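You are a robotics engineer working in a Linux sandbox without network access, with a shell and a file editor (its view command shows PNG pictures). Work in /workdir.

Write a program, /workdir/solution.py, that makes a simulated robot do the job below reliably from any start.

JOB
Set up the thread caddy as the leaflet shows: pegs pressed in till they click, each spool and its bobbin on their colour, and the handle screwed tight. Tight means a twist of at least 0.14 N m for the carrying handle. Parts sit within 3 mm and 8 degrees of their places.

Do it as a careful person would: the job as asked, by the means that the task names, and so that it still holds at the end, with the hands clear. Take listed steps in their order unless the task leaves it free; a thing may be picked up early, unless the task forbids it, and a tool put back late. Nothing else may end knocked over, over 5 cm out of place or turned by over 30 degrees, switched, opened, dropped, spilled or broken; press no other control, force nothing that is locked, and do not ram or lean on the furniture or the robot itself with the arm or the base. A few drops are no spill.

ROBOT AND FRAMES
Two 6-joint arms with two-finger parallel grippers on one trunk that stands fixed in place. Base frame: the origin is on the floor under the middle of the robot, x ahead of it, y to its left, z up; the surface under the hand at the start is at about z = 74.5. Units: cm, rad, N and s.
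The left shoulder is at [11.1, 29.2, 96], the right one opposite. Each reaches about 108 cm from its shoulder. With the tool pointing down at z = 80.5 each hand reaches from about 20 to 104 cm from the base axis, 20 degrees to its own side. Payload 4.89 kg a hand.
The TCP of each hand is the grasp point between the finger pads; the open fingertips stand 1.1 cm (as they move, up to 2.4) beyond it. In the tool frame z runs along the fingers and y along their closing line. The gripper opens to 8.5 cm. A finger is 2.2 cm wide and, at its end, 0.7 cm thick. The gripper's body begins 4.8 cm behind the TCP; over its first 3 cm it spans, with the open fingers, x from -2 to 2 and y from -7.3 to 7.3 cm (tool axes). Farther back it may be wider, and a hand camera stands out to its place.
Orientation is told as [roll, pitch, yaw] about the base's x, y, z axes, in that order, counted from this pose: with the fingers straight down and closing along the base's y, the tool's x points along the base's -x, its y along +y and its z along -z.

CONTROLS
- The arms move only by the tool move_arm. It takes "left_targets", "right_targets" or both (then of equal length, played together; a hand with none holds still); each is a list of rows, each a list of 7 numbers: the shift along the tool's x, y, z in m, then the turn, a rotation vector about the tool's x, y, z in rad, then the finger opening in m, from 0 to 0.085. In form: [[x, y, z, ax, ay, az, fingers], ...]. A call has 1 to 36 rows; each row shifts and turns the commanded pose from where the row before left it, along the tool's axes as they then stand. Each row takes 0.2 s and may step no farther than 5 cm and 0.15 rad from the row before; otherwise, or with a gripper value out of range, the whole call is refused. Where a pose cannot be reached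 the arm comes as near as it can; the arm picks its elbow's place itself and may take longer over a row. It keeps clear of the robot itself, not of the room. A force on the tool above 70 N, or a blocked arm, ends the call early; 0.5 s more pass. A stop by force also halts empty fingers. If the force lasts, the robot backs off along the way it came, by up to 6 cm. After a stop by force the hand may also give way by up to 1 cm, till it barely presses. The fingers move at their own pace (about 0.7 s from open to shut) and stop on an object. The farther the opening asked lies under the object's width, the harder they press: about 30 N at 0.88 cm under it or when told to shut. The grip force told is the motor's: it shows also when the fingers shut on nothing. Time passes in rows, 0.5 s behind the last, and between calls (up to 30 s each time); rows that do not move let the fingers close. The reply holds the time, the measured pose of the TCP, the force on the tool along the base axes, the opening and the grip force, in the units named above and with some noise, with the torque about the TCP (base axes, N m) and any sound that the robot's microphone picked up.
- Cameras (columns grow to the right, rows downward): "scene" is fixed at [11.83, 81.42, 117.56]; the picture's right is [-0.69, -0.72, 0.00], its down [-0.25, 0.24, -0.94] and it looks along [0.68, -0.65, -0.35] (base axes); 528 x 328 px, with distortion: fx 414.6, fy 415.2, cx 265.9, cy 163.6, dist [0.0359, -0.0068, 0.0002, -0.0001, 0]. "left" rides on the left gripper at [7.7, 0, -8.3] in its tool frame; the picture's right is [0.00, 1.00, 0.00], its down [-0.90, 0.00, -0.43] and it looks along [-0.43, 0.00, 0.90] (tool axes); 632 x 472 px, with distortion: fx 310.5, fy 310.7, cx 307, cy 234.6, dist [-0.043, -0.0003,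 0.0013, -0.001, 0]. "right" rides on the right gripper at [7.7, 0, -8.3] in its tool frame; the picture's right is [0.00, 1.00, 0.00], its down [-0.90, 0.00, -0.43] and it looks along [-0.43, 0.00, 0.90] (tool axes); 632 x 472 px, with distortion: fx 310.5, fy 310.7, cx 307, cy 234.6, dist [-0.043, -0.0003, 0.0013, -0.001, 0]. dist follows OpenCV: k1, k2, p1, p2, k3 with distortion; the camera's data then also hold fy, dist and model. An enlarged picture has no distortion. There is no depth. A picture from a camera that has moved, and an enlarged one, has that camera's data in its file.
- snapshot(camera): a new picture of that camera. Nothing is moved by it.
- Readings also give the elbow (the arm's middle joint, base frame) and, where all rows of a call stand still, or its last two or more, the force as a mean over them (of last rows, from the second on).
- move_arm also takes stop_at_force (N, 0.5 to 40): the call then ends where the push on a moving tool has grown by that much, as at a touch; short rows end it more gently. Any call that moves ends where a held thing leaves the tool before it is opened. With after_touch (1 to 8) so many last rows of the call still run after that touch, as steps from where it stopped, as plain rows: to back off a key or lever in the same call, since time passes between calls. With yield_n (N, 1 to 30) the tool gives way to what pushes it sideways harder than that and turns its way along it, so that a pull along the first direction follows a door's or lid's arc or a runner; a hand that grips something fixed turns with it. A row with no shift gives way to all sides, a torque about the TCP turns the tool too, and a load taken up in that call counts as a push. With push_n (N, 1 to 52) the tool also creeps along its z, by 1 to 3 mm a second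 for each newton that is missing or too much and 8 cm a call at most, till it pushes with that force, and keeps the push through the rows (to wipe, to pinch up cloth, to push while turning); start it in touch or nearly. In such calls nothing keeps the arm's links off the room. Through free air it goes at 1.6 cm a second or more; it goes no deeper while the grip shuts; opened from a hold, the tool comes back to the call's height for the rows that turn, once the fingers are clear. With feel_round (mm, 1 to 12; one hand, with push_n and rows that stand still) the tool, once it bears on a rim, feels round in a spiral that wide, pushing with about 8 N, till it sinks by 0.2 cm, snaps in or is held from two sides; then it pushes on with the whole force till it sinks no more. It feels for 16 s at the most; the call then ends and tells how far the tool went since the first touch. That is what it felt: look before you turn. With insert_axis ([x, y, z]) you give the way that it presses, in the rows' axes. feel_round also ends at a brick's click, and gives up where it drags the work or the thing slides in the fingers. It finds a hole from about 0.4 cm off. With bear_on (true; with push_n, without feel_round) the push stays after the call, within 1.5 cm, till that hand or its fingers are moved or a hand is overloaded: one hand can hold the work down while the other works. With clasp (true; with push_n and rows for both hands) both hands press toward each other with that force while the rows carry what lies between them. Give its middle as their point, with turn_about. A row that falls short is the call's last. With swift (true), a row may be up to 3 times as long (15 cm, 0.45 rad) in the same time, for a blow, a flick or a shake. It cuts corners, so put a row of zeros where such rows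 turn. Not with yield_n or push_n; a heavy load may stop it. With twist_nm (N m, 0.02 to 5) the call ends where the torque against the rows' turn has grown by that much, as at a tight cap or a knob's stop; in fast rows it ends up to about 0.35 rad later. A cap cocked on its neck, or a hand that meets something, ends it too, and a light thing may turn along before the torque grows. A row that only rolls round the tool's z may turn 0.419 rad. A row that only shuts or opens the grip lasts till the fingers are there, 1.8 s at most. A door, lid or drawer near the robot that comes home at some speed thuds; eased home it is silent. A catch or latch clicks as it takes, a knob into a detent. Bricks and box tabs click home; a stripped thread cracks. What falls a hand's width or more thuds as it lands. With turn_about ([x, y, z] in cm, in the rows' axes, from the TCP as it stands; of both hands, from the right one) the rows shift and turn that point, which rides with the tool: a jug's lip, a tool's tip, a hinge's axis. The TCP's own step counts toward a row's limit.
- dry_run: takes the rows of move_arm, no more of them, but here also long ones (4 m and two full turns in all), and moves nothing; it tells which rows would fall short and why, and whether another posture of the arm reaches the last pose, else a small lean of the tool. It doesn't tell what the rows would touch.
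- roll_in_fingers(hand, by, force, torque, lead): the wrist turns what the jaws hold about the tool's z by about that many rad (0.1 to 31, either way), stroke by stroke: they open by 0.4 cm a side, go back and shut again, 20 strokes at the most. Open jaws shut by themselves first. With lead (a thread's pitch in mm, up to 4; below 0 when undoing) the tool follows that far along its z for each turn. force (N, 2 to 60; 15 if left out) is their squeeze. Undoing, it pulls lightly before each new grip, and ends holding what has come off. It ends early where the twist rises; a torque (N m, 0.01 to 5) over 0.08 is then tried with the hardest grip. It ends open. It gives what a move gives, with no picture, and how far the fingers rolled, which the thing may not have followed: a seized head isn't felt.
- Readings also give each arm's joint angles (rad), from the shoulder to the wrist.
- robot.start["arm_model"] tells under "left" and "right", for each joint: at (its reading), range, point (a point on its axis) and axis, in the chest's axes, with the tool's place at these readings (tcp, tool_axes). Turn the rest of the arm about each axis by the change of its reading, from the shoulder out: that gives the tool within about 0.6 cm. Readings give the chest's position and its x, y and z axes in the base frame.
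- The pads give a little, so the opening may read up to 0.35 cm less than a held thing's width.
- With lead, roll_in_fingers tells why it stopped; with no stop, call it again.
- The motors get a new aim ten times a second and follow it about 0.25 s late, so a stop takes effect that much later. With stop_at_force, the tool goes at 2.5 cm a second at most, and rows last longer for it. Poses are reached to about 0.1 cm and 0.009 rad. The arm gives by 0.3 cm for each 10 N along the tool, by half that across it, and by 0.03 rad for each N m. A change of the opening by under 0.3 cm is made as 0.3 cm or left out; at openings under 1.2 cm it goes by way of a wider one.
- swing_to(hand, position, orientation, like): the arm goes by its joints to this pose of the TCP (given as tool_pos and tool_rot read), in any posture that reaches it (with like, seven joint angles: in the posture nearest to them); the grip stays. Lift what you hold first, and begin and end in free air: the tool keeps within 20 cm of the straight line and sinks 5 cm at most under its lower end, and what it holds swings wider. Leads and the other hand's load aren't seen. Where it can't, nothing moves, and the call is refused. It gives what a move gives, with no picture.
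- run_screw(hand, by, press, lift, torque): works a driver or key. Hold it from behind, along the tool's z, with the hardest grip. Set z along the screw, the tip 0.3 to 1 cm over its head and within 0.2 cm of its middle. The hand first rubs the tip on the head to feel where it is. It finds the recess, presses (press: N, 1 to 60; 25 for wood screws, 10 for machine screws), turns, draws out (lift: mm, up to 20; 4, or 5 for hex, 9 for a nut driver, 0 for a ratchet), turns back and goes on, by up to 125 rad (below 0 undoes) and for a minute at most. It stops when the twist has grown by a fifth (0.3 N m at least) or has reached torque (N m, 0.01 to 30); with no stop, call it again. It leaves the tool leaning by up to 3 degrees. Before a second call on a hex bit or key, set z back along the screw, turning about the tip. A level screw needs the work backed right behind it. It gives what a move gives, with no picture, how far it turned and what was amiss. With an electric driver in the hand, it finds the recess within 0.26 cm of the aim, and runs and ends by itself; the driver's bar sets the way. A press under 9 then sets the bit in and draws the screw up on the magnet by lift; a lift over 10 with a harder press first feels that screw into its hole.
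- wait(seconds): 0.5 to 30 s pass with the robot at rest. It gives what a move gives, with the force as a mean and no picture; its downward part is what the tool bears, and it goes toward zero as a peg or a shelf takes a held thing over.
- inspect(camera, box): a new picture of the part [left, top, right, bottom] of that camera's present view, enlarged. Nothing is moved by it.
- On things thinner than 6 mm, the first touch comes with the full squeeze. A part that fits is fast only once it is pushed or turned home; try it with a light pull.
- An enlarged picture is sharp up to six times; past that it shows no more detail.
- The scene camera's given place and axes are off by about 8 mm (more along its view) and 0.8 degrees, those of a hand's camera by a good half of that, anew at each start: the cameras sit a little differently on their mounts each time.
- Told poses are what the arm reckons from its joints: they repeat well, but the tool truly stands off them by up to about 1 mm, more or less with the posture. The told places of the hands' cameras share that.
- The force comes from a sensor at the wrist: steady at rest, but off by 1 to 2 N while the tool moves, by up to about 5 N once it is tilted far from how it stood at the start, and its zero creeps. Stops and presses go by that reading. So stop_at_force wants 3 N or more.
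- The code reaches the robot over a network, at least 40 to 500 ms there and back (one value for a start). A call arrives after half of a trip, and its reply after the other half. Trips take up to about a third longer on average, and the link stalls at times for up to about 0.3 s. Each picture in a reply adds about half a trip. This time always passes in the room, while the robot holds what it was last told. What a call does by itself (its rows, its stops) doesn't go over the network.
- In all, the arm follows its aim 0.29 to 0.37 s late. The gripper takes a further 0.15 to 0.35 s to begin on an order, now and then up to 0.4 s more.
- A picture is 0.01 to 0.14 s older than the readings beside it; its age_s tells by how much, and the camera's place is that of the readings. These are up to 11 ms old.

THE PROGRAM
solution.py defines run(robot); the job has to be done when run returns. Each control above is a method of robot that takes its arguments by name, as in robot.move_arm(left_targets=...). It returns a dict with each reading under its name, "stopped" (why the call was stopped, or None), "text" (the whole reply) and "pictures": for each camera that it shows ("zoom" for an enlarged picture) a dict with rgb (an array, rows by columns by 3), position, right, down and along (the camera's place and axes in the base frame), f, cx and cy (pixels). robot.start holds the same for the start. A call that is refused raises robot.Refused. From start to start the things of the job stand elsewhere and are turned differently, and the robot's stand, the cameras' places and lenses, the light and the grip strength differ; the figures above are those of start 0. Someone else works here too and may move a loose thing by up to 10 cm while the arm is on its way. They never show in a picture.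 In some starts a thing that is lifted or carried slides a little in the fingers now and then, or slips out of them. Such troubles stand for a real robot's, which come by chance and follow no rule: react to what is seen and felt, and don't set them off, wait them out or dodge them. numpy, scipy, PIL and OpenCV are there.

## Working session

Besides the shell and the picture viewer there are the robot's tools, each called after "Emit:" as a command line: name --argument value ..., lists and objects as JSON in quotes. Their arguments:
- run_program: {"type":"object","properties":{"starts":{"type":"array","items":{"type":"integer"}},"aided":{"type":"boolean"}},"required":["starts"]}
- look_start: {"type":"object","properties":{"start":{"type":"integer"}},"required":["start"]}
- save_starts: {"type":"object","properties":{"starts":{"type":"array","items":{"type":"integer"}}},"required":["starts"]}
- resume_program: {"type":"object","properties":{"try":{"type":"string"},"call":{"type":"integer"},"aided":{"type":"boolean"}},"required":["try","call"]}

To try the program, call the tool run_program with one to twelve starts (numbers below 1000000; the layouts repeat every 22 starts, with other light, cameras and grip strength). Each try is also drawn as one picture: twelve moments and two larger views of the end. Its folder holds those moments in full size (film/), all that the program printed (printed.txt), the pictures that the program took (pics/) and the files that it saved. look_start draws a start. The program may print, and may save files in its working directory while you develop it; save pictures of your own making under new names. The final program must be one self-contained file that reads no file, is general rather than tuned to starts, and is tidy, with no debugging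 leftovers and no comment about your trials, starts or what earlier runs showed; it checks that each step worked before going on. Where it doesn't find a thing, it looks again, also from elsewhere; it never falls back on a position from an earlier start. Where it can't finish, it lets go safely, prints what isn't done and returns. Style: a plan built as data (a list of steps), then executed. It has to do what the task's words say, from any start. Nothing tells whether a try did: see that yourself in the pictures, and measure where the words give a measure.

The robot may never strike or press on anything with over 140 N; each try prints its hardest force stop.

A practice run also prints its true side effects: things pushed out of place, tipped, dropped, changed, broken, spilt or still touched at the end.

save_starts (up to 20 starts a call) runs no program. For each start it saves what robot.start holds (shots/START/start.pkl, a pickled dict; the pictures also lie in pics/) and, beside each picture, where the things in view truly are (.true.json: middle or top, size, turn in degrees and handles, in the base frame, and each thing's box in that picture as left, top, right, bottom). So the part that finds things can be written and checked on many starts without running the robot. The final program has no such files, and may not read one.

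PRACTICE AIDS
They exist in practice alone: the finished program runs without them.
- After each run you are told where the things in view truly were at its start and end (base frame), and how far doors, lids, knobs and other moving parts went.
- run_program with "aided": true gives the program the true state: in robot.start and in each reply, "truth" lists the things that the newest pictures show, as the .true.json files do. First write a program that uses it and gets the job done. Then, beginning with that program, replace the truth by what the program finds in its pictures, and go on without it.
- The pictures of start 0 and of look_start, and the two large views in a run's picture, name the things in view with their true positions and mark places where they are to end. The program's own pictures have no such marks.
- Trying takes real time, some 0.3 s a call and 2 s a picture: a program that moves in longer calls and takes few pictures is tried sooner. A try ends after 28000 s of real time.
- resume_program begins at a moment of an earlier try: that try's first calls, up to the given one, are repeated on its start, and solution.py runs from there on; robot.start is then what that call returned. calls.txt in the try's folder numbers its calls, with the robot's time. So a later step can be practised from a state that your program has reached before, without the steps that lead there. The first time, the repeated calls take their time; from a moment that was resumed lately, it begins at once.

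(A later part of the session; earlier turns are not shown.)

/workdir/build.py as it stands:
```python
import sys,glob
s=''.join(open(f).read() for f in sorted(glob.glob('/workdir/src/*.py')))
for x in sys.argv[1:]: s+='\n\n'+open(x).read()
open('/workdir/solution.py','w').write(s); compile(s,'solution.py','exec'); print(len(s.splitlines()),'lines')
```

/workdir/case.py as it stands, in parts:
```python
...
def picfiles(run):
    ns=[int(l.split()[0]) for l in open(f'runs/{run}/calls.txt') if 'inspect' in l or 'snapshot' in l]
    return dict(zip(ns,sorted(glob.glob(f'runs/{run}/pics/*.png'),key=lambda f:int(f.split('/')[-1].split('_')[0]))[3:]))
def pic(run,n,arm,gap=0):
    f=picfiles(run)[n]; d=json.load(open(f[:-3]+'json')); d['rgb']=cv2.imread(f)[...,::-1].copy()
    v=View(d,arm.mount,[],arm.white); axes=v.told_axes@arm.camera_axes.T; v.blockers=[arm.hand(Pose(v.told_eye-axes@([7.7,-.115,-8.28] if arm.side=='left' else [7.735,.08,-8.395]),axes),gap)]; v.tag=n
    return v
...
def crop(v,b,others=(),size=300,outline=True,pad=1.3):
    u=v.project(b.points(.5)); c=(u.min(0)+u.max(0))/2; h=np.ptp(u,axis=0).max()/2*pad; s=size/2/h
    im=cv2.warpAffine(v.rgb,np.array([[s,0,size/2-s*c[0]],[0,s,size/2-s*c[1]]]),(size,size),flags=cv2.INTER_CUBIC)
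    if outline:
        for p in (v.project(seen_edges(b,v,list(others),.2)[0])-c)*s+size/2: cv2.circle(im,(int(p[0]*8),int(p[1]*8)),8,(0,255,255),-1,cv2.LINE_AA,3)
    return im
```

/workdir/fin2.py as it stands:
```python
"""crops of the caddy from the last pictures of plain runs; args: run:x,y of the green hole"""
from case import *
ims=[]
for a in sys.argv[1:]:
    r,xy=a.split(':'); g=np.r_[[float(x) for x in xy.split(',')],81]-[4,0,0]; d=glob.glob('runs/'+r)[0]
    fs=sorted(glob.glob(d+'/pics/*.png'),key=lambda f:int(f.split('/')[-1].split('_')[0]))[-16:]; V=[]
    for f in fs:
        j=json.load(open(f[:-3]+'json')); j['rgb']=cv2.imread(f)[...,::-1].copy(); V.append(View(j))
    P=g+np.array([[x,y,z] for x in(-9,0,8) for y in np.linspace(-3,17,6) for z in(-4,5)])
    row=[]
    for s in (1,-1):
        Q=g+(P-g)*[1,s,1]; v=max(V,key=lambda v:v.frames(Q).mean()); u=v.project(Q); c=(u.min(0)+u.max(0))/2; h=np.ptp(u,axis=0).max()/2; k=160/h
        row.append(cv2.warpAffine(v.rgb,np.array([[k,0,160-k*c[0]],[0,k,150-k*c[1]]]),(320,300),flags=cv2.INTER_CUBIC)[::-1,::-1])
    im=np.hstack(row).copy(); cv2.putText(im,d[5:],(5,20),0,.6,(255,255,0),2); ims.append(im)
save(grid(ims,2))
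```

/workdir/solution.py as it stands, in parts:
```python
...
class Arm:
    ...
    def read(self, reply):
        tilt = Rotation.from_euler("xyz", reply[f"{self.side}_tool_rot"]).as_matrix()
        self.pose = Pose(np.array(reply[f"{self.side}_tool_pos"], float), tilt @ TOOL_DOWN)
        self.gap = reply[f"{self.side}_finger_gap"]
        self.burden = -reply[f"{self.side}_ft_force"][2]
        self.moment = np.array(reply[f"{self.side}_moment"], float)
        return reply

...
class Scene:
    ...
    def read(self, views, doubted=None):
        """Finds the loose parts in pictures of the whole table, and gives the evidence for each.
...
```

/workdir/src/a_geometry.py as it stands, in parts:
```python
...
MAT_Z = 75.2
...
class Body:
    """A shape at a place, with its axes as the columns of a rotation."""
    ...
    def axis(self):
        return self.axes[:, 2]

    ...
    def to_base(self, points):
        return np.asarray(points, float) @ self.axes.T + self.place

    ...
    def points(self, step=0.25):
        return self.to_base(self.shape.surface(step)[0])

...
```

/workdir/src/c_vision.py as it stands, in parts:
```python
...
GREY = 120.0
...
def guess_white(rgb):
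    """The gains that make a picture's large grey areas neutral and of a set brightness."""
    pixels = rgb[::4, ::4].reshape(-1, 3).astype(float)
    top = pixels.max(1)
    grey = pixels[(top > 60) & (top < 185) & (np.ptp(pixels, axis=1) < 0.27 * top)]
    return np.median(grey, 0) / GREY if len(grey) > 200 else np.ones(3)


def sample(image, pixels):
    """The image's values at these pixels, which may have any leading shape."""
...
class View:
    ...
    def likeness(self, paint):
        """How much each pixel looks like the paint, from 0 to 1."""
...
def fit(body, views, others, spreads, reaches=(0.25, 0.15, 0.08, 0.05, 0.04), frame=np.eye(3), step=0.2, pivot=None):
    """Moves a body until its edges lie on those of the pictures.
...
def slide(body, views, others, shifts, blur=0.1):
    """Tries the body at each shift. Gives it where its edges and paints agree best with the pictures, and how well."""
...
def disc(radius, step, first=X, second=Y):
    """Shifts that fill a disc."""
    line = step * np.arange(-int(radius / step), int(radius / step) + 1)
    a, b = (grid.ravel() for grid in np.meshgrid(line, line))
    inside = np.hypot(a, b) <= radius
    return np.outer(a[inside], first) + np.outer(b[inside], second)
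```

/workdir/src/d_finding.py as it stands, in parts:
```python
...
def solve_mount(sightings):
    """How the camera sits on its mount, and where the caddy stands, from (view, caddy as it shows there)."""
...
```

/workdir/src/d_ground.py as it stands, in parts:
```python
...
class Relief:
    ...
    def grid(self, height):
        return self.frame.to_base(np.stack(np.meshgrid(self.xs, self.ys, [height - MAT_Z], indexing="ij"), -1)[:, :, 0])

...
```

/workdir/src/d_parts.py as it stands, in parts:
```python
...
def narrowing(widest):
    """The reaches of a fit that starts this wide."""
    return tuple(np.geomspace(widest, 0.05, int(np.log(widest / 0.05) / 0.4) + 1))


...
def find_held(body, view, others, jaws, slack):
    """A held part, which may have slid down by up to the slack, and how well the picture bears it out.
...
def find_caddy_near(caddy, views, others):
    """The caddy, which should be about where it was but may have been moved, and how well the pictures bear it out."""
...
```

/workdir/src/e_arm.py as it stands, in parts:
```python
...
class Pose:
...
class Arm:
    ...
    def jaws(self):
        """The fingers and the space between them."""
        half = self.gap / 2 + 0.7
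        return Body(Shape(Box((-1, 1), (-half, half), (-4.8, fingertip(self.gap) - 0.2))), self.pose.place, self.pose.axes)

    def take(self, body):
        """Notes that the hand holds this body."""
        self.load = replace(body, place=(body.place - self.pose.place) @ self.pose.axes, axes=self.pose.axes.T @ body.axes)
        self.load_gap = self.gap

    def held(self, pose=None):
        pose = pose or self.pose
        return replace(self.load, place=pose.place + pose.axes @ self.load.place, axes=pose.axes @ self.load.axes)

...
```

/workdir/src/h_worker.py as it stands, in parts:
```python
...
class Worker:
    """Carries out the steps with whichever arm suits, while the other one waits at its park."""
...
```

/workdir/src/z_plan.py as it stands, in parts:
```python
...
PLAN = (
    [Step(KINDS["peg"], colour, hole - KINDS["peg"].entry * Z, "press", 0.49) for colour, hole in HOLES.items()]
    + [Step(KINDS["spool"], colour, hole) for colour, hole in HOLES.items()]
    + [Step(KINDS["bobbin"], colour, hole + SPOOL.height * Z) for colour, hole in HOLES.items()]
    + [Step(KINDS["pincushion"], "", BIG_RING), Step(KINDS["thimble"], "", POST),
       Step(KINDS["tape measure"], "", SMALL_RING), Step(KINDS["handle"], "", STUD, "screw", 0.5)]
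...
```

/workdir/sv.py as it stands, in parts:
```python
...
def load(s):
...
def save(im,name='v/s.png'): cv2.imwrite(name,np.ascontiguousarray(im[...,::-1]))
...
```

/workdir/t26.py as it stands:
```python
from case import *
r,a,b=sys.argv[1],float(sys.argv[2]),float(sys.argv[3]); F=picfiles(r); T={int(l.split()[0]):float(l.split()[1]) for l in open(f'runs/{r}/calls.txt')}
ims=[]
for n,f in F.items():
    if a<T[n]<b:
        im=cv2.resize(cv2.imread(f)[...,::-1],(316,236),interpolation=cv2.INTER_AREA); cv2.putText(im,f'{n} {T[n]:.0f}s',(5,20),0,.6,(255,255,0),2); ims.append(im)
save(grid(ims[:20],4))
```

```bash
cd /workdir && cat > t44.py <<'EOF'
from case import *
def cal(R,arm,ns):
    arm.mount=np.zeros(6); V=[pic(R,n,arm,8.5) for n in ns]
    arm.white=np.median([guess_white(v.rgb) for v in V],0)
    for v in V: v.white=arm.white
    S=[(v,s) for v,s in zip(V,map(spot_caddy,V)) if s]
    arm.mount,c,e=solve_mount(S); return c
ims=[]
for R,k,pre,first,last,gap in (('043_start121',17,(431,433),437,501,4.3),('043_start120',18,(640,642),646,698,3.3)):
    w=Worker(FakeRobot,PLAN); Lf,Rt=w.arms; cs={'right':cal(R,Rt,[5,7,9,11]),'left':cal(R,Lf,[15,17,19,21])}; F=picfiles(R); st=PLAN[k]
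    d=json.load(open(F[first][:-3]+'json')); print(R,F[first],[x for x in d.items() if isinstance(x[1],str)])
    best=None
    for arm in (Lf,Rt):
        c,s=find_caddy_near(cs[arm.side],[pic(R,first,arm,gap)],[]); e=np.linalg.norm(c.place-cs[arm.side].place); print(arm.side,e,s)
        if not best or e<best[0]: best=e,arm
    arm=best[1]; c=cs[arm.side]
    V=[pic(R,n,arm,6.5) for n in pre]; h=V[1].blockers[0]
    b=Body(st.kind.shape,np.r_[h.place[:2],MAT_Z]); b,_=slide(b,V,[],disc(1.5,.1)); b,s=fit(b,V,[],(.2,.2,.01,1e-3,1e-3,1e-3),narrowing(.3))
    arm.pose=Pose(h.place,h.axes); arm.gap=gap; arm.take(b); as_taken=arm.load; print('taken',arm.load.place,s)
    for n in [n for n in F if first<=n<=last]:
        v=pic(R,n,arm,gap); h=v.blockers[0]; arm.pose=Pose(h.place,h.axes)
        seat=c.to_base(st.seat); held=arm.held(); floor=seat[2]+st.kind.entry+.35
        slack=np.clip(held.points(.5)[:,2].min()-floor,0,arm.slack())
        b,s=find_held(held,v,[c],arm.jaws(),slack)
        keep=arm.load; arm.load=as_taken; b2,s2=find_held(arm.held(),v,[c],arm.jaws(),2); arm.take(b2); l2=arm.load; arm.take(b)
        c,cs_=find_caddy_near(c,[v],[b])
        print(n,'tcp',h.place-seat,f'slack {slack:.2f} load',arm.load.place,arm.load.axis.round(3)[:2],f'{s:.2f} | free',l2.place,f'{s2:.2f} tip-seat',b.place-c.to_base(st.seat))
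        if len(ims)<(4 if k==17 else 8): ims.append(crop(v,b,size=320))
save(grid(ims,4))
EOF
OMP_NUM_THREADS=1 python t44.py
```

```text
043_start121 runs/043_start121/pics/486_zoom.png []
left 0.7846074320850847 0.27780893445014954
right 0.0519415096067724 0.49317437410354614
taken [-0.06 -0.01  3.13] 0.7162723541259766
437 tcp [0.15 0.03 6.18] slack 1.21 load [-0.02  0.02  2.91] [0.03 0.  ] 0.63 | free [-0.02  0.02  2.91] 0.63 tip-seat [0.12 0.06 3.27]
439 tcp [ 0.19 -0.05  4.55] slack 0.44 load [0.07 0.05 2.79] [0.03 0.  ] 0.81 | free [-0.03  0.03  2.92] 0.64 tip-seat [ 0.08 -0.05  1.76]
448 tcp [ 0.21 -0.08  4.42] slack 0.43 load [0.14 0.07 2.72] [ 0.02 -0.01] 0.91 | free [-0.02  0.02  2.92] 0.64 tip-seat [ 0.02 -0.05  1.7 ]
453 tcp [ 0.35 -0.04  4.47] slack 0.59 load [0.16 0.08 2.69] [ 0.02 -0.02] 0.92 | free [-0.02  0.02  2.92] 0.62 tip-seat [0.2  0.02 1.78]
462 tcp [ 0.05 -0.05  4.48] slack 0.63 load [0.17 0.08 2.68] [ 0.01 -0.02] 0.91 | free [-0.02  0.03  2.92] 0.66 tip-seat [-0.19 -0.07  1.8 ]
467 tcp [0.16 0.16 4.48] slack 0.65 load [0.17 0.09 2.68] [ 0.01 -0.02] 0.91 | free [-0.01  0.02  2.95] 0.57 tip-seat [-0.01  0.23  1.81]
472 tcp [ 0.27 -0.24  4.48] slack 0.64 load [0.17 0.09 2.68] [ 0.01 -0.02] 0.92 | free [-0.02  0.02  2.92] 0.66 tip-seat [ 0.06 -0.19  1.8 ]
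477 tcp [ 0.51 -0.    4.62] slack 0.79 load [0.17 0.09 2.68] [ 0.02 -0.02] 0.91 | free [-0.03  0.02  2.92] 0.67 tip-seat [ 0.31 -0.    1.94]
482 tcp [-0.13 -0.07  4.63] slack 0.76 load [0.17 0.09 2.68] [ 0.01 -0.02] 0.90 | free [-0.01  0.02  2.92] 0.64 tip-seat [-0.38  0.05  1.95]
487 tcp [0.29 0.07 4.5 ] slack 0.64 load [0.17 0.09 2.68] [ 0.01 -0.02] 0.91 | free [-0.01  0.03  2.9 ] 0.67 tip-seat [0.1  0.14 1.82]
496 tcp [-0.02 -0.21  4.38] slack 0.54 load [0.17 0.09 2.69] [ 0.01 -0.02] 0.91 | free [-0.01  0.02  2.93] 0.62 tip-seat [-0.15 -0.14  1.69]
501 tcp [ 0.39 -0.24  4.48] slack 0.62 load [0.17 0.09 2.68] [ 0.02 -0.02] 0.90 | free [-0.03  0.02  2.91] 0.65 tip-seat [ 0.15 -0.17  1.8 ]
043_start120 runs/043_start120/pics/700_zoom.png []
left 0.044795640292178085 0.394048273563385
right 0.5610599420784177 0.29049691557884216
taken [-0.13 -0.01  9.95] 0.7731679677963257
646 tcp [-0.1  -0.12 14.55] slack 2.95 load [-0.13 -0.01  9.96] [0.01 0.  ] 0.78 | free [-0.13 -0.01  9.96] 0.78 tip-seat [-0.02 -0.19  4.59]
648 tcp [-0.04  0.04 11.85] slack 0.73 load [-0.18  0.01 10.95] [-0. -0.] 0.38 | free [-0.18 -0.01 10.96] 0.39 tip-seat [ 0.12 -0.01  0.89]
653 tcp [-0.15  0.07 12.77] slack 0.65 load [-0.16  0.02 10.95] [-0. -0.] 0.41 | free [-0.17  0.01 10.94] 0.41 tip-seat [-0.12  0.01  1.82]
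658 tcp [ 0.   -0.   12.79] slack 0.68 load [-0.2   0.02 10.95] [ 0. -0.] 0.40 | free [-0.22 -0.   10.95] 0.38 tip-seat [ 0.12 -0.01  1.83]
663 tcp [-0.28  0.11 12.74] slack 0.63 load [-0.2   0.1  10.95] [ 0.   -0.01] 0.38 | free [-0.13  0.09 10.94] 0.38 tip-seat [-0.1   0.08  1.79]
668 tcp [-0.18  0.3  12.78] slack 0.67 load [-0.19  0.14 10.94] [ 0.   -0.01] 0.36 | free [-0.17  0.06 10.93] 0.36 tip-seat [0.11 0.24 1.84]
673 tcp [-0.17 -0.06 12.76] slack 0.65 load [-0.22  0.17 10.95] [ 0.01 -0.02] 0.36 | free [-0.16  0.01 10.96] 0.36 tip-seat [ 0.13 -0.19  1.81]
678 tcp [ 0.11 -0.03 12.7 ] slack 0.58 load [-0.18  0.34 10.93] [ 0.   -0.04] 0.38 | free [-0.21  0.01 11.89] 0.24 tip-seat [ 0.4  -0.12  1.77]
683 tcp [-0.44  0.22 12.74] slack 0.64 load [ 0.04  0.59 10.9 ] [-0.02 -0.07] 0.81 | free [-0.21  0.08 10.94] 0.37 tip-seat [-0.4   0.28  1.82]
688 tcp [ 0.02  0.28 12.75] slack 0.68 load [ 0.07  0.6  10.89] [-0.02 -0.07] 0.80 | free [-0.16  0.09 10.92] 0.37 tip-seat [0.17 0.06 1.84]
693 tcp [-0.38  0.1  12.71] slack 0.65 load [ 0.08  0.6  10.89] [-0.03 -0.07] 0.82 | free [-0.23  0.09 10.94] 0.35 tip-seat [-0.23 -0.03  1.8 ]
698 tcp [ 0.01 -0.01 12.72] slack 0.65 load [ 0.09  0.6  10.89] [-0.03 -0.07] 0.81 | free [-0.26  0.06 10.93] 0.35 tip-seat [ 0.1  -0.25  1.81]
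```

View /workdir/v/s.png

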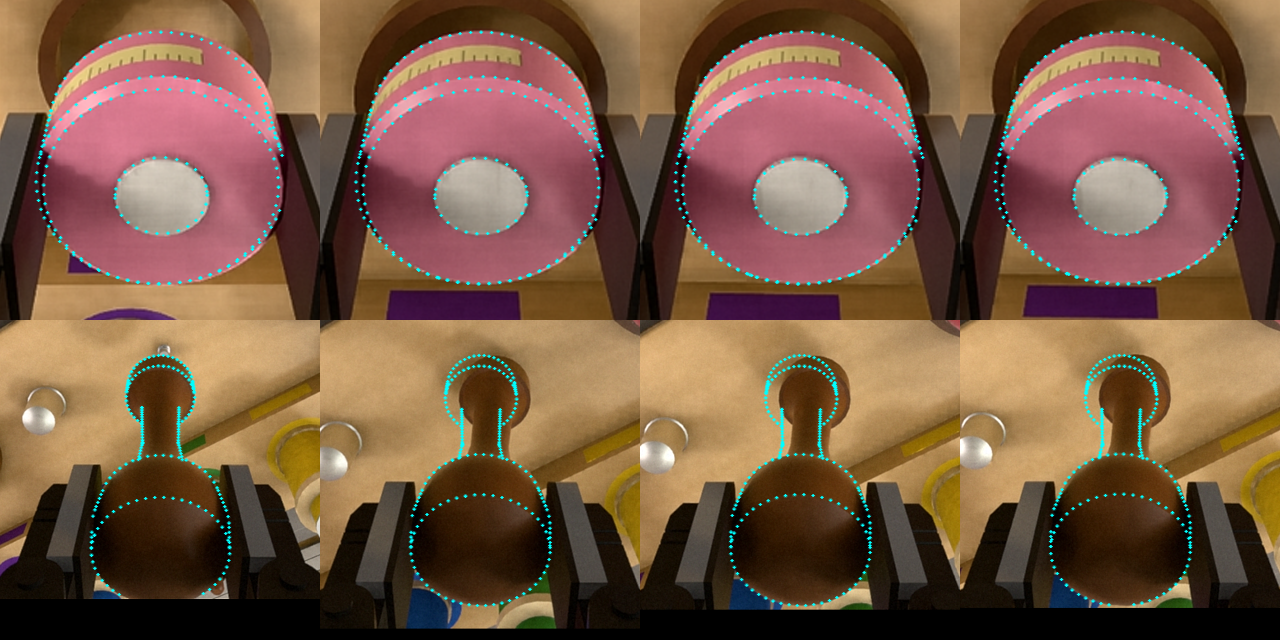

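```bash
cd /workdir && cmp solution.py runs/043_start121/solution.py && echo same
```

```text
same
```

Emit:
run_program --starts '[122,123,124,125,126]'

```text
start 122: the program ran to its end; ended at 1145 s after 539 calls; force stops 0; side effects: none; picture: runs/044_start122/film.png
truly, at the start (base frame, cm): red spool middle [65.8, 48.8, 77.4], turned -127.0 degrees; red bobbin middle [60.9, 3.0, 75.5], turned -1.0 degrees; yellow spool middle [64.7, 32.6, 77.4], turned -137.0 degrees; yellow bobbin middle [67.0, -26.0, 75.8], turned -57.0 degrees; green spool middle [57.8, 53.0, 77.0], turned 13.0 degrees; green bobbin middle [70.2, -10.1, 75.8], turned -124.0 degrees; blue spool middle [66.0, 43.2, 77.4], turned 98.0 degrees; blue bobbin middle [80.6, -18.4, 75.8], turned 92.0 degrees; purple spool middle [76.9, 52.4, 77.4], turned 132.0 degrees; purple bobbin middle [95.6, -12.7, 75.8], turned -99.0 degrees; pincushion middle [87.9, 41.7, 77.2], turned -75.0 degrees; thimble middle [70.9, 5.6, 76.4], turned 179.0 degrees; tape measure middle [90.5, -28.1, 76.3], turned 58.0 degrees; spool peg middle [65.5, 17.7, 79.4], turned -85.0 degrees; spool peg middle [65.9, 13.2, 79.4], turned -85.0 degrees; spool peg middle [66.3, 8.7, 79.4], turned -85.0 degrees
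truly, at the end (base frame, cm): red spool middle [84.6, 21.9, 81.2], turned 143.0 degrees; red bobbin middle [84.4, 22.0, 84.0], turned -33.0 degrees; yellow spool middle [85.1, 16.2, 81.2], turned 178.0 degrees; yellow bobbin middle [84.9, 16.3, 84.0], turned 12.0 degrees; green spool middle [85.6, 10.3, 81.2], turned -122.0 degrees; green bobbin middle [85.5, 10.4, 84.0], turned -139.0 degrees; blue spool middle [85.9, 4.6, 81.2], turned 55.0 degrees; blue bobbin middle [86.0, 4.6, 84.0], turned 122.0 degrees; purple spool middle [86.5, -1.0, 81.2], turned 87.0 degrees; purple bobbin middle [86.5, -1.1, 84.0], turned -91.0 degrees; pincushion middle [76.2, 20.2, 79.2], turned -91.0 degrees; thimble middle [77.5, 5.1, 78.4], turned 148.0 degrees; tape measure middle [78.0, -1.3, 78.3], turned 58.0 degrees; spool peg middle [84.5, 22.0, 81.5], turned -10.0 degrees; spool peg middle [85.0, 16.2, 81.5], turned -40.0 degrees; spool peg middle [85.5, 10.4, 81.5], turned -40.0 degrees
The handle is tight: it bore 0.23 N m.
The caddy is set up.

start 123: the program ran to its end; ended at 1194 s after 530 calls; force stops 0; side effects: none; picture: runs/044_start123/film.png
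truly, at the start (base frame, cm): red spool middle [71.8, 28.8, 77.4], turned 125.0 degrees; red bobbin middle [51.0, -18.0, 75.5], turned 7.0 degrees; yellow spool middle [58.5, 3.5, 77.4], turned 163.0 degrees; yellow bobbin middle [58.8, -41.1, 75.8], turned -30.0 degrees; green spool middle [62.9, 17.5, 77.4], turned 11.0 degrees; green bobbin middle [53.7, -43.1, 75.8], turned 179.0 degrees; blue spool middle [60.1, 32.0, 77.4], turned 30.0 degrees; blue bobbin middle [57.8, -23.5, 75.8], turned -78.0 degrees; purple spool middle [71.7, 20.6, 77.4], turned -167.0 degrees; purple bobbin middle [73.0, -33.1, 75.8], turned -31.0 degrees; pincushion middle [87.0, 16.3, 77.2], turned -8.0 degrees; thimble middle [81.5, -35.9, 76.4], turned -164.0 degrees; tape measure middle [74.1, -45.7, 76.3], turned -150.0 degrees; spool peg middle [58.0, -1.5, 79.4], turned -94.0 degrees; spool peg middle [57.6, -6.0, 79.4], turned -94.0 degrees; spool peg middle [57.3, -10.5, 79.4], turned -94.0 degrees
truly, at the end (base frame, cm): red spool middle [77.3, -0.2, 81.2], turned 79.0 degrees; red bobbin middle [77.4, -0.3, 84.0], turned 4.0 degrees; yellow spool middle [76.9, -6.0, 81.2], turned 116.0 degrees; yellow bobbin middle [76.9, -6.0, 84.0], turned -11.0 degrees; green spool middle [76.6, -11.8, 81.2], turned 20.0 degrees; green bobbin middle [76.5, -11.9, 84.0], turned -165.0 degrees; blue spool middle [76.1, -17.5, 81.2], turned -1.0 degrees; blue bobbin middle [76.1, -17.6, 84.0], turned -144.0 degrees; purple spool middle [75.8, -23.4, 81.2], turned -146.0 degrees; purple bobbin middle [75.7, -23.4, 84.0], turned -12.0 degrees; pincushion middle [68.9, -0.8, 79.2], turned -24.0 degrees; thimble middle [67.9, -15.9, 78.4], turned -165.0 degrees; tape measure middle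 [67.5, -22.2, 78.3], turned -121.0 degrees; spool peg middle [77.4, -0.2, 81.6], turned -153.0 degrees; spool peg middle [77.0, -6.0, 81.6], turned -139.0 degrees; spool peg middle [76.6, -11.8, 81.6], turned -138.0 degrees
The handle is tight: it bore 0.24 N m.
The caddy is set up.

start 124: the program ran to its end; ended at 1410 s after 584 calls; force stops 0; side effects: none; picture: runs/044_start124/film.png
truly, at the start (base frame, cm): red spool middle [83.7, 15.5, 77.4], turned 97.0 degrees; red bobbin middle [61.4, -42.1, 75.8], turned 47.0 degrees; yellow spool middle [73.6, 31.0, 77.4], turned 78.0 degrees; yellow bobbin middle [54.7, -51.3, 75.5], turned -159.0 degrees; green spool middle [82.6, 25.9, 77.4], turned -121.0 degrees; green bobbin middle [73.3, -42.3, 75.8], turned 144.0 degrees; blue spool middle [64.9, 14.8, 77.4], turned -13.0 degrees; blue bobbin middle [71.3, -49.8, 75.8], turned -102.0 degrees; purple spool middle [63.4, 7.7, 77.4], turned -62.0 degrees; purple bobbin middle [88.3, -31.8, 75.8], turned 133.0 degrees; pincushion middle [90.4, 23.6, 77.2], turned 144.0 degrees; thimble middle [75.8, -35.6, 76.4], turned -48.0 degrees; tape measure middle [81.8, -49.7, 76.3], turned 151.0 degrees; spool peg middle [66.7, -1.5, 79.4], turned -97.0 degrees; spool peg middle [66.2, -6.0, 79.4], turned -97.0 degrees; spool peg middle [65.6, -10.4, 79.4], turned -97.0 degrees
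truly, at the end (base frame, cm): red spool middle [86.2, -1.2, 81.2], turned 77.0 degrees; red bobbin middle [86.2, -1.2, 84.0], turned 77.0 degrees; yellow spool middle [85.4, -6.9, 81.2], turned 29.0 degrees; yellow bobbin middle [85.5, -7.0, 84.0], turned 121.0 degrees; green spool middle [84.8, -12.7, 81.2], turned -75.0 degrees; green bobbin middle [84.7, -12.7, 84.0], turned 167.0 degrees; blue spool middle [84.0, -18.5, 81.2], turned -58.0 degrees; blue bobbin middle [84.0, -18.6, 84.0], turned -88.0 degrees; purple spool middle [83.3, -24.2, 81.2], turned -18.0 degrees; purple bobbin middle [83.3, -24.3, 84.0], turned 149.0 degrees; pincushion middle [77.7, -1.3, 79.2], turned 129.0 degrees; thimble middle [75.8, -16.3, 78.4], turned -33.0 degrees; tape measure middle [75.1, -22.6, 78.3], turned -179.0 degrees; spool peg middle [86.2, -1.2, 81.5], turned -156.0 degrees; spool peg middle [85.5, -7.0, 81.5], turned -142.0 degrees; spool peg middle [84.7, -12.8, 81.5], turned -142.0 degrees
The yellow spool: it has been moved.
The handle is tight: it bore 0.25 N m.
The caddy is set up.

start 125: the program ran to its end; ended at 1465 s after 574 calls; force stops 0; side effects: none; picture: runs/044_start125/film.png
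truly, at the start (base frame, cm): red spool middle [69.5, 20.2, 77.4], turned 35.0 degrees; red bobbin middle [63.3, -25.1, 75.8], turned 96.0 degrees; yellow spool middle [68.5, 29.0, 77.4], turned -6.0 degrees; yellow bobbin middle [64.9, -15.4, 75.8], turned 27.0 degrees; green spool middle [87.8, 25.0, 77.4], turned 98.0 degrees; green bobbin middle [72.0, -40.0, 75.8], turned 35.0 degrees; blue spool middle [65.8, 11.2, 77.4], turned -81.0 degrees; blue bobbin middle [66.4, -42.0, 75.8], turned -88.0 degrees; purple spool middle [76.6, 38.1, 77.4], turned 147.0 degrees; purple bobbin middle [86.5, -20.6, 75.8], turned -107.0 degrees; pincushion middle [91.1, 33.7, 77.2], turned 48.0 degrees; thimble middle [74.2, -21.7, 76.4], turned 70.0 degrees; tape measure middle [84.2, -33.4, 76.3], turned -38.0 degrees; spool peg middle [69.1, 9.3, 79.4], turned -98.0 degrees; spool peg middle [68.5, 4.8, 79.4], turned -98.0 degrees; spool peg middle [67.9, 0.3, 79.4], turned -98.0 degrees
truly, at the end (base frame, cm): red spool middle [88.6, 9.3, 81.2], turned -10.0 degrees; yellow spool middle [87.7, 3.5, 81.2], turned -51.0 degrees; yellow bobbin middle [87.7, 3.6, 84.0], turned 101.0 degrees; green spool middle [87.0, -2.1, 81.2], turned 60.0 degrees; green bobbin middle [87.0, -2.2, 84.0], turned 65.0 degrees; blue spool middle [86.3, -7.9, 81.2], turned -30.0 degrees; blue bobbin middle [86.2, -7.9, 84.0], turned -73.0 degrees; purple spool middle [85.4, -13.6, 81.2], turned 104.0 degrees; purple bobbin middle [85.4, -13.6, 84.0], turned 177.0 degrees; pincushion middle [80.1, 9.3, 79.2], turned -41.0 degrees; thimble middle [78.2, -5.6, 78.4], turned 99.0 degrees; tape measure middle [77.3, -12.0, 78.3], turned -7.0 degrees; spool peg middle [88.6, 9.3, 81.5],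 turned -69.0 degrees; spool peg middle [87.8, 3.6, 81.5], turned -53.0 degrees; spool peg middle [87.1, -2.2, 81.5], turned -158.0 degrees; spool peg middle [86.3, -7.9, 81.5], turned -143.0 degrees
The purple spool: it has been moved.
The handle is tight: it bore 0.25 N m.
The caddy is set up.

start 126: the program ran to its end; ended at 54 s after 30 calls; force stops 0; side effects: none; picture: runs/044_start126/film.png
truly, at the start (base frame, cm): red spool middle [67.0, 57.6, 76.0], turned -4.0 degrees; red bobbin middle [61.2, -23.3, 75.8], turned 45.0 degrees; yellow spool middle [54.9, 57.0, 76.0], turned 8.0 degrees; yellow bobbin middle [69.2, -24.5, 75.8], turned -138.0 degrees; green spool middle [51.8, 25.7, 77.4], turned -114.0 degrees; green bobbin middle [54.2, -22.3, 75.8], turned -108.0 degrees; blue spool middle [56.2, 33.0, 77.4], turned 130.0 degrees; blue bobbin middle [49.8, -16.3, 75.5], turned 20.0 degrees; purple spool middle [66.9, 35.5, 77.4], turned -178.0 degrees; purple bobbin middle [80.4, -0.7, 75.8], turned 102.0 degrees; pincushion middle [79.3, 51.9, 77.2], turned 44.0 degrees; thimble middle [76.0, -11.8, 76.4], turned -143.0 degrees; tape measure middle [81.3, -22.0, 76.3], turned 152.0 degrees; spool peg middle [54.6, 20.1, 79.4], turned -89.0 degrees; spool peg middle [54.7, 15.6, 79.4], turned -89.0 degrees; spool peg middle [54.8, 11.1, 79.4], turned -89.0 degrees
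truly, at the end (base frame, cm): red spool middle [67.0, 57.6, 76.0], turned -4.0 degrees; red bobbin middle [61.2, -23.3, 75.8], turned 45.0 degrees; yellow spool middle [54.9, 57.0, 76.0], turned 8.0 degrees; yellow bobbin middle [69.2, -24.5, 75.8], turned -138.0 degrees; green spool middle [51.8, 25.7, 77.4], turned -114.0 degrees; green bobbin middle [54.2, -22.3, 75.8], turned -108.0 degrees; blue spool middle [56.2, 33.0, 77.4], turned 130.0 degrees; blue bobbin middle [49.8, -16.3, 75.5], turned 20.0 degrees; purple spool middle [66.9, 35.5, 77.4], turned -178.0 degrees; purple bobbin middle [80.4, -0.7, 75.8], turned 102.0 degrees; pincushion middle [79.3, 51.9, 77.2], turned 44.0 degrees; thimble middle [76.0, -11.8, 76.4], turned -143.0 degrees; tape measure middle [81.3, -22.0, 76.3], turned 152.0 degrees; spool peg middle [54.6, 20.1, 79.4], turned -89.0 degrees; spool peg middle [54.7, 15.6, 79.4], turned -89.0 degrees; spool peg middle [54.8, 11.1, 79.4], turned -89.0 degrees
Stopping: the right camera can't be set by the caddy.
Not done: peg of the red hole, peg of the yellow hole, peg of the green hole, peg of the blue hole, peg of the purple hole, red spool, yellow spool, green spool, blue spool, purple spool, red bobbin, yellow bobbin, green bobbin, blue bobbin, purple bobbin, pincushion, thimble, tape measure, handle.
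```

```bash
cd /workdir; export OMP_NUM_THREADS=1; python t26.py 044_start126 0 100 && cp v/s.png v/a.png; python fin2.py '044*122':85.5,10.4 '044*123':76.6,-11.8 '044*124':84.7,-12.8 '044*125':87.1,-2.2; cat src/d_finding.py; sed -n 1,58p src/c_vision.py
```

```text
# ---------------------------------------------------------------- finding the caddy

def patches(view, mask, height, least):
    """The middle pixels, places and areas of a mask's patches, taken to lie at this height. The largest come first."""
    _, _, stats, centres = cv2.connectedComponentsWithStats(mask.astype(np.uint8))
    if len(centres) < 2:
        return []
    places = view.on_level(centres[1:], height)
    sides = [view.on_level(centres[1:] + step, height) - places for step in np.eye(2)]
    areas = stats[1:, cv2.CC_STAT_AREA] * np.linalg.norm(np.cross(*sides), axis=1)
    return [(centres[1 + i], places[i], areas[i]) for i in np.argsort(-areas) if areas[i] >= least]


def spot_caddy(view):
    """The caddy as the row of coloured discs in this view places it, or None. Their spacing tells how far off it is."""
    discs = [(HOLES[colour], place - view.eye) for colour in COLOURS if colour != "yellow"
             for _, place, area in patches(view, view.likeness(colour) > 0.3, MAT_Z + RISER, 8) if area < 19]
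    best = None
    for (hole_a, a), (hole_b, b) in itertools.combinations(discs, 2):
        scale = (hole_a - hole_b)[1] / np.linalg.norm(a - b)
        if abs(scale - 1) > 0.18:
            continue
        axes = turn(np.arctan2(b[0] - a[0], a[1] - b[1]) * Z)
        caddy = Body(CADDY, view.eye + (scale * (a + b) - axes @ (hole_a + hole_b)) / 2, axes)
        if sum(np.linalg.norm(caddy.to_base(hole) - view.eye - scale * ray) < 0.6 for hole, ray in discs) >= 3:
            caddy, support = fit(caddy, [view], [], (1, 1, 1, 0.02, 0.02, 0.1), (0.6, 0.4, 0.3, 0.2, 0.15, 0.1), step=0.4)
            if support > (best[0] if best else 0.35):
                best = support, caddy


def solve_mount(sightings):
    """How the camera sits on its mount, and where the caddy stands, from (view, caddy as it shows there)."""
    marks = np.array([HOLES["red"], HOLES["purple"], BIG_RING, SMALL_RING])
    first = sightings[0][1]
    caddy = Body(CADDY, np.r_[first.place[:2], MAT_Z], turn(first.yaw * Z))
    rows, offsets = [np.diag([0.04] * 3 + [3.0] * 3 + [1e-4] * 3)], [np.zeros(9)]
    for view, seen in sightings:
        for true, shown in zip(caddy.to_base(marks), seen.to_base(marks)):
            turning = np.cross(view.told_axes.T, shown - view.told_eye).T
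            rows.append(np.c_[view.told_axes, turning, -X, -Y, -np.cross(Z, true - caddy.place)])
            offsets.append(true - shown)
    rows, offsets = np.concatenate(rows), np.concatenate(offsets)
    solution = np.linalg.lstsq(rows, offsets, rcond=None)[0]
    error = np.sqrt(np.mean((rows @ solution - offsets)[9:] ** 2))
    return solution[:6], caddy.moved(np.r_[solution[6:8], 0], turn(solution[8] * Z), caddy.place), error


# ---------------------------------------------------------------- pictures

# The hue, saturation and value of each paint, in a picture where the mat is an even grey.
GREY = 120.0
PAINTS = {"red": ((-3, 13), (0.5, 1), (30, 400)), "yellow": ((45, 62), (0.5, 1), (40, 400)),
          "green": ((85, 155), (0.33, 1), (30, 400)), "blue": ((203, 232), (0.36, 1), (35, 400)),
          "purple": ((255, 295), (0.33, 1), (35, 400)), "cushion": ((-18, -6), (0.5, 1), (50, 400)),
          "pink": ((-38, -10), (0.2, 0.48), (75, 400)), "brown": ((12, 30), (0.38, 1), (25, 130)),
          "varnish": ((12, 39), (0.38, 1), (25, 130)), "wood": ((31, 52), (0.17, 0.62), (105, 400)),
          "metal": ((-180, 180), (0, 0.14), (0, 400)), "grey": ((-180, 180), (0, 0.05), (50, 180)),
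          "shine": ((-180, 180), (0, 0.06), (172, 400)), "sheen": ((-180, 180), (0, 0.16), (172, 400)),
          "printed": ((-38, 62), (0.2, 0.85), (30, 400)), "no button": ((-180, 180), (0.26, 1), (0, 400)),
          "glossy": ((3, 32), (0.22, 1), (25, 150))}


def ramp(values, low, high):
    return np.clip((values - low) / (high - low), 0, 1)


def square(size):
    return np.ones((size, size), np.uint8)


def guess_white(rgb):
    """The gains that make a picture's large grey areas neutral and of a set brightness."""
    pixels = rgb[::4, ::4].reshape(-1, 3).astype(float)
    top = pixels.max(1)
    grey = pixels[(top > 60) & (top < 185) & (np.ptp(pixels, axis=1) < 0.27 * top)]
    return np.median(grey, 0) / GREY if len(grey) > 200 else np.ones(3)


def sample(image, pixels):
    """The image's values at these pixels, which may have any leading shape."""
    flat = pixels.reshape(-1, 2).astype(np.float32)
    width = 512
    padded = np.zeros((-(-len(flat) // width) * width or width, 2), np.float32)
    padded[:len(flat)] = flat
    values = cv2.remap(image, padded.reshape(-1, width, 2), None, cv2.INTER_LINEAR, borderMode=cv2.BORDER_REPLICATE)
    return values.reshape((-1,) + image.shape[2:])[:len(flat)].reshape(pixels.shape[:-1] + image.shape[2:])


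class View:
    """A picture with its camera. The mount is how far the camera sits off its told place and axes."""

    def __init__(self, picture, mount=np.zeros(6), blockers=(), white=np.ones(3)):
        u, _, v = np.linalg.svd(np.array([picture["right"], picture["down"], picture["along"]], float).T)
        self.told_eye, self.told_axes = np.array(picture["position"], float), u @ v
        self.focal = np.array([picture["f"], picture.get("fy", picture["f"])], float)
        self.centre = np.array([picture["cx"], picture["cy"]], float)
        self.dist = np.array(picture.get("dist", np.zeros(5)), float)
        self.rgb = picture["rgb"]
        self.size = np.array(self.rgb.shape[1::-1])
        self.blockers, self.white = list(blockers), white
        self.of_interest = True
        self.remount(mount)
```

View /workdir/v/a.png

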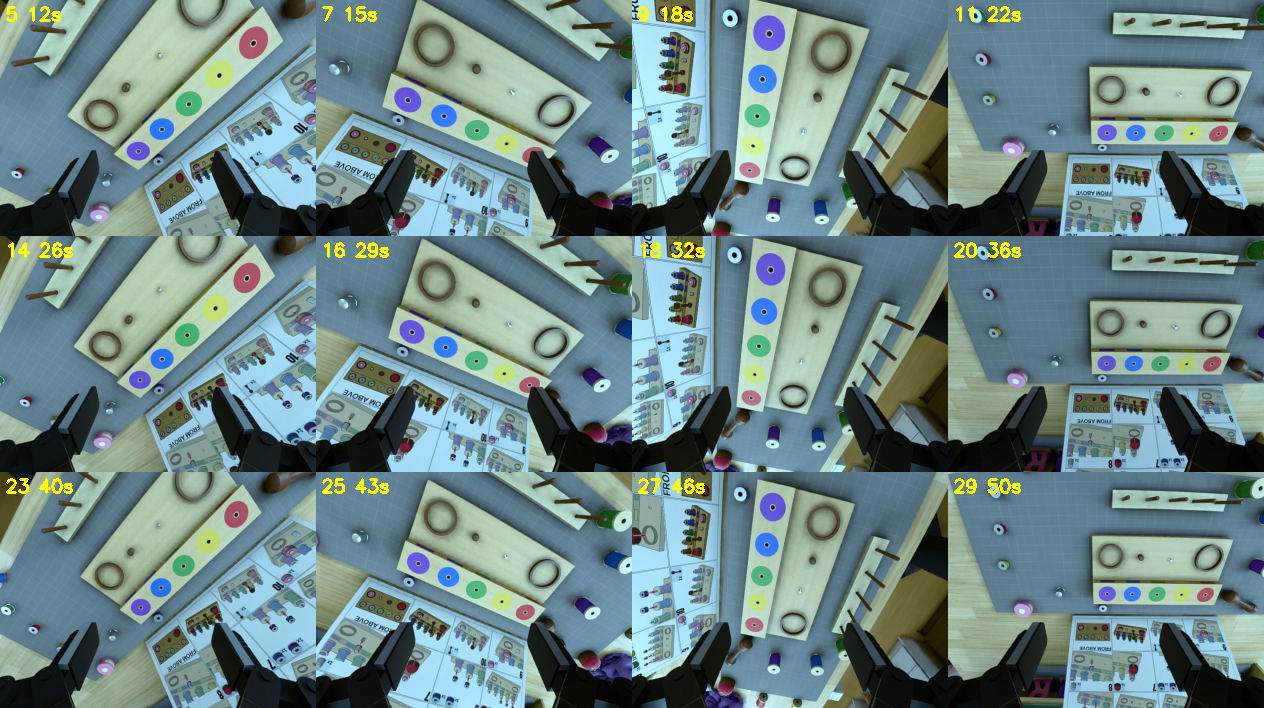

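View /workdir/v/s.png

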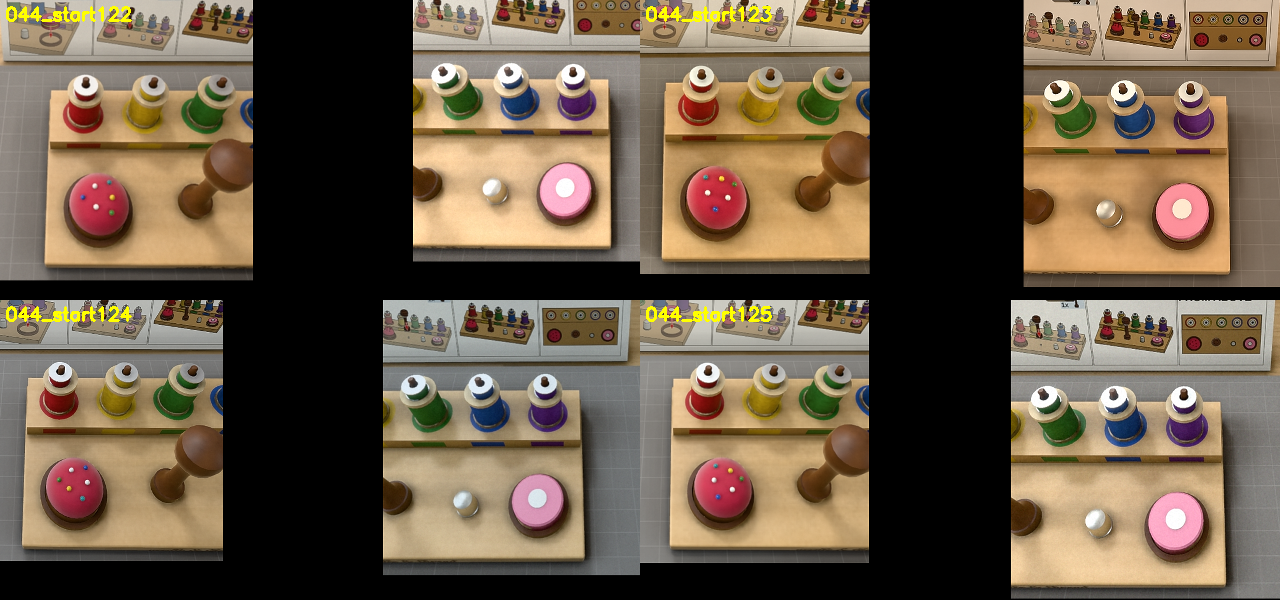

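```bash
cd /workdir && export OMP_NUM_THREADS=1 OPENBLAS_NUM_THREADS=1 && cp solution.py solution_044.txt && cat > e21.py <<'EOF'
s = open('src/c_vision.py').read()
i = s.index('def guess_white(rgb):'); j = s.index('def sample(image')
s = s[:i] + '''def guess_white(rgb):
    """The gains that make a picture's large grey areas neutral and of a set brightness.

    Under a strong cast wood passes for grey, so each cast is tried, and judged by how much then shows as grey or wood.
    """
    pixels = rgb[::4, ::4].reshape(-1, 3).astype(float)
    best = 0, np.ones(3)
    for cast in CASTS:
        top = (pixels / cast).max(1)
        grey = pixels[(top > 60) & (top < 185) & (np.ptp(pixels / cast, axis=1) < 0.27 * top)]
        if len(grey) > 200:
            white = np.median(grey, 0) / GREY
            hue, saturation, _ = cv2.cvtColor((pixels / white).astype(np.float32)[None], cv2.COLOR_RGB2HSV)[0].T
            explained = np.sum((saturation < 0.06) | (hue > 28) & (hue < 52) & (saturation > 0.2))
            if explained > 1.15 * best[0]:
                best = explained, white
    return best[1]


''' + s[j:]
s = s.replace('''          "glossy": ((3, 32), (0.22, 1), (25, 150))}
''', '''          "glossy": ((3, 32), (0.22, 1), (25, 150))}
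# A camera's colour cast may be slight, cold or warm.
CASTS = np.array([[1, 1, 1], [0.8, 1, 1.15], [1.2, 1, 0.82]])
''')
open('src/c_vision.py', 'w').write(s)
EOF
python e21.py && python build.py && cat > t45.py <<'EOF'
from case import *
def old(rgb):
    pixels = rgb[::4, ::4].reshape(-1, 3).astype(float); top = pixels.max(1)
    grey = pixels[(top > 60) & (top < 185) & (np.ptp(pixels, axis=1) < 0.27 * top)]
    return np.median(grey, 0) / GREY if len(grey) > 200 else np.ones(3)
same=0; W=[]; bad={}
for r in sorted(glob.glob('runs/03[56]_*')+glob.glob('runs/04[034]_*')):
    r=r[5:]; F=picfiles(r); sn=[int(l.split()[0]) for l in open(f'runs/{r}/calls.txt') if 'snapshot' in l][-8:]
    for ns in (sn[:4],sn[4:]):
        I=[cv2.imread(F[n])[...,::-1] for n in ns]; a=np.median([old(i) for i in I],0); b=np.median([guess_white(i) for i in I],0); W.append(b/b[1])
        if np.abs(a-b).max()<1e-9: same+=1
        else: print(r,ns,a,b)
        for c in ((.72,1,1.2),(.8,1,1.12),(.87,1,1.1),(1.2,1,.82),(1.32,1,.75),(.9,1,.88),(1.15,1,1.12)):
            want=np.array(c)*b[1]; got=np.median([guess_white(np.clip(i*(want/b),0,255).astype(np.uint8)) for i in I],0)
            bad.setdefault(c,[]).append(np.abs(got/got[1]/c-1).max())
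print('same',same,'of',len(W),np.min(W,0),np.max(W,0))
for c,e in bad.items(): print(c,f'{np.median(e):.3f} {np.max(e):.3f}',(np.array(e)>.03).sum())
R='044_start126'; arm=Worker(FakeRobot,PLAN).arms[1]
for g in (old,guess_white):
  for ns in ([5,7,9,11],[14,16,18,20]):
    V=[pic(R,n,arm,8.5) for n in ns]; w=np.median([g(v.rgb) for v in V],0)
    for v in V: v.white=w
    S=[(v,s) for v,s in zip(V,map(spot_caddy,V)) if s]; print(g.__name__,w,len(S),len(S)>2 and solve_mount(S)[2])
v=pic(R,20,arm,8.5); v.white=w; u=pic(R,27,arm,8.5); u.white=w
def tint(v):
    im=np.zeros(v.rgb.shape)
    for p,c in dict(grey=(70,70,70),wood=(150,130,90),brown=(120,60,0),red=(255,0,0),yellow=(255,255,0),green=(0,255,0),blue=(0,80,255),purple=(170,0,255),pink=(255,170,220),cushion=(255,0,120),shine=(255,255,255)).items(): im[v.likeness(p)>.5]=c
    return im.astype(np.uint8)
save(grid([np.clip(v.rgb/w,0,255).astype(np.uint8),tint(v),np.clip(u.rgb/w,0,255).astype(np.uint8),tint(u)],2))
EOF
timeout 200 python t45.py
```

```text
2238 lines
044_start126 [14, 16, 18, 20] [1.1  1.28 1.15] [0.78 1.04 1.18]
044_start126 [23, 25, 27, 29] [1.1  1.28 1.15] [0.78 1.05 1.19]
same 62 of 64 [0.75 1.   0.86] [1.15 1.   1.14]
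(0.72, 1, 1.2) 0.029 0.157 26
(0.8, 1, 1.12) 0.009 0.025 0
(0.87, 1, 1.1) 0.009 0.035 3
(1.2, 1, 0.82) 0.012 0.054 4
(1.32, 1, 0.75) 0.008 0.020 0
(0.9, 1, 0.88) 0.008 0.034 1
(1.15, 1, 1.12) 0.009 0.027 0
old [1.1  1.27 1.14] 2 False
old [1.1  1.28 1.15] 2 False
guess_white [0.8  1.07 1.21] 4 0.016905433287898248
guess_white [0.78 1.04 1.18] 4 0.015721803781259328
```

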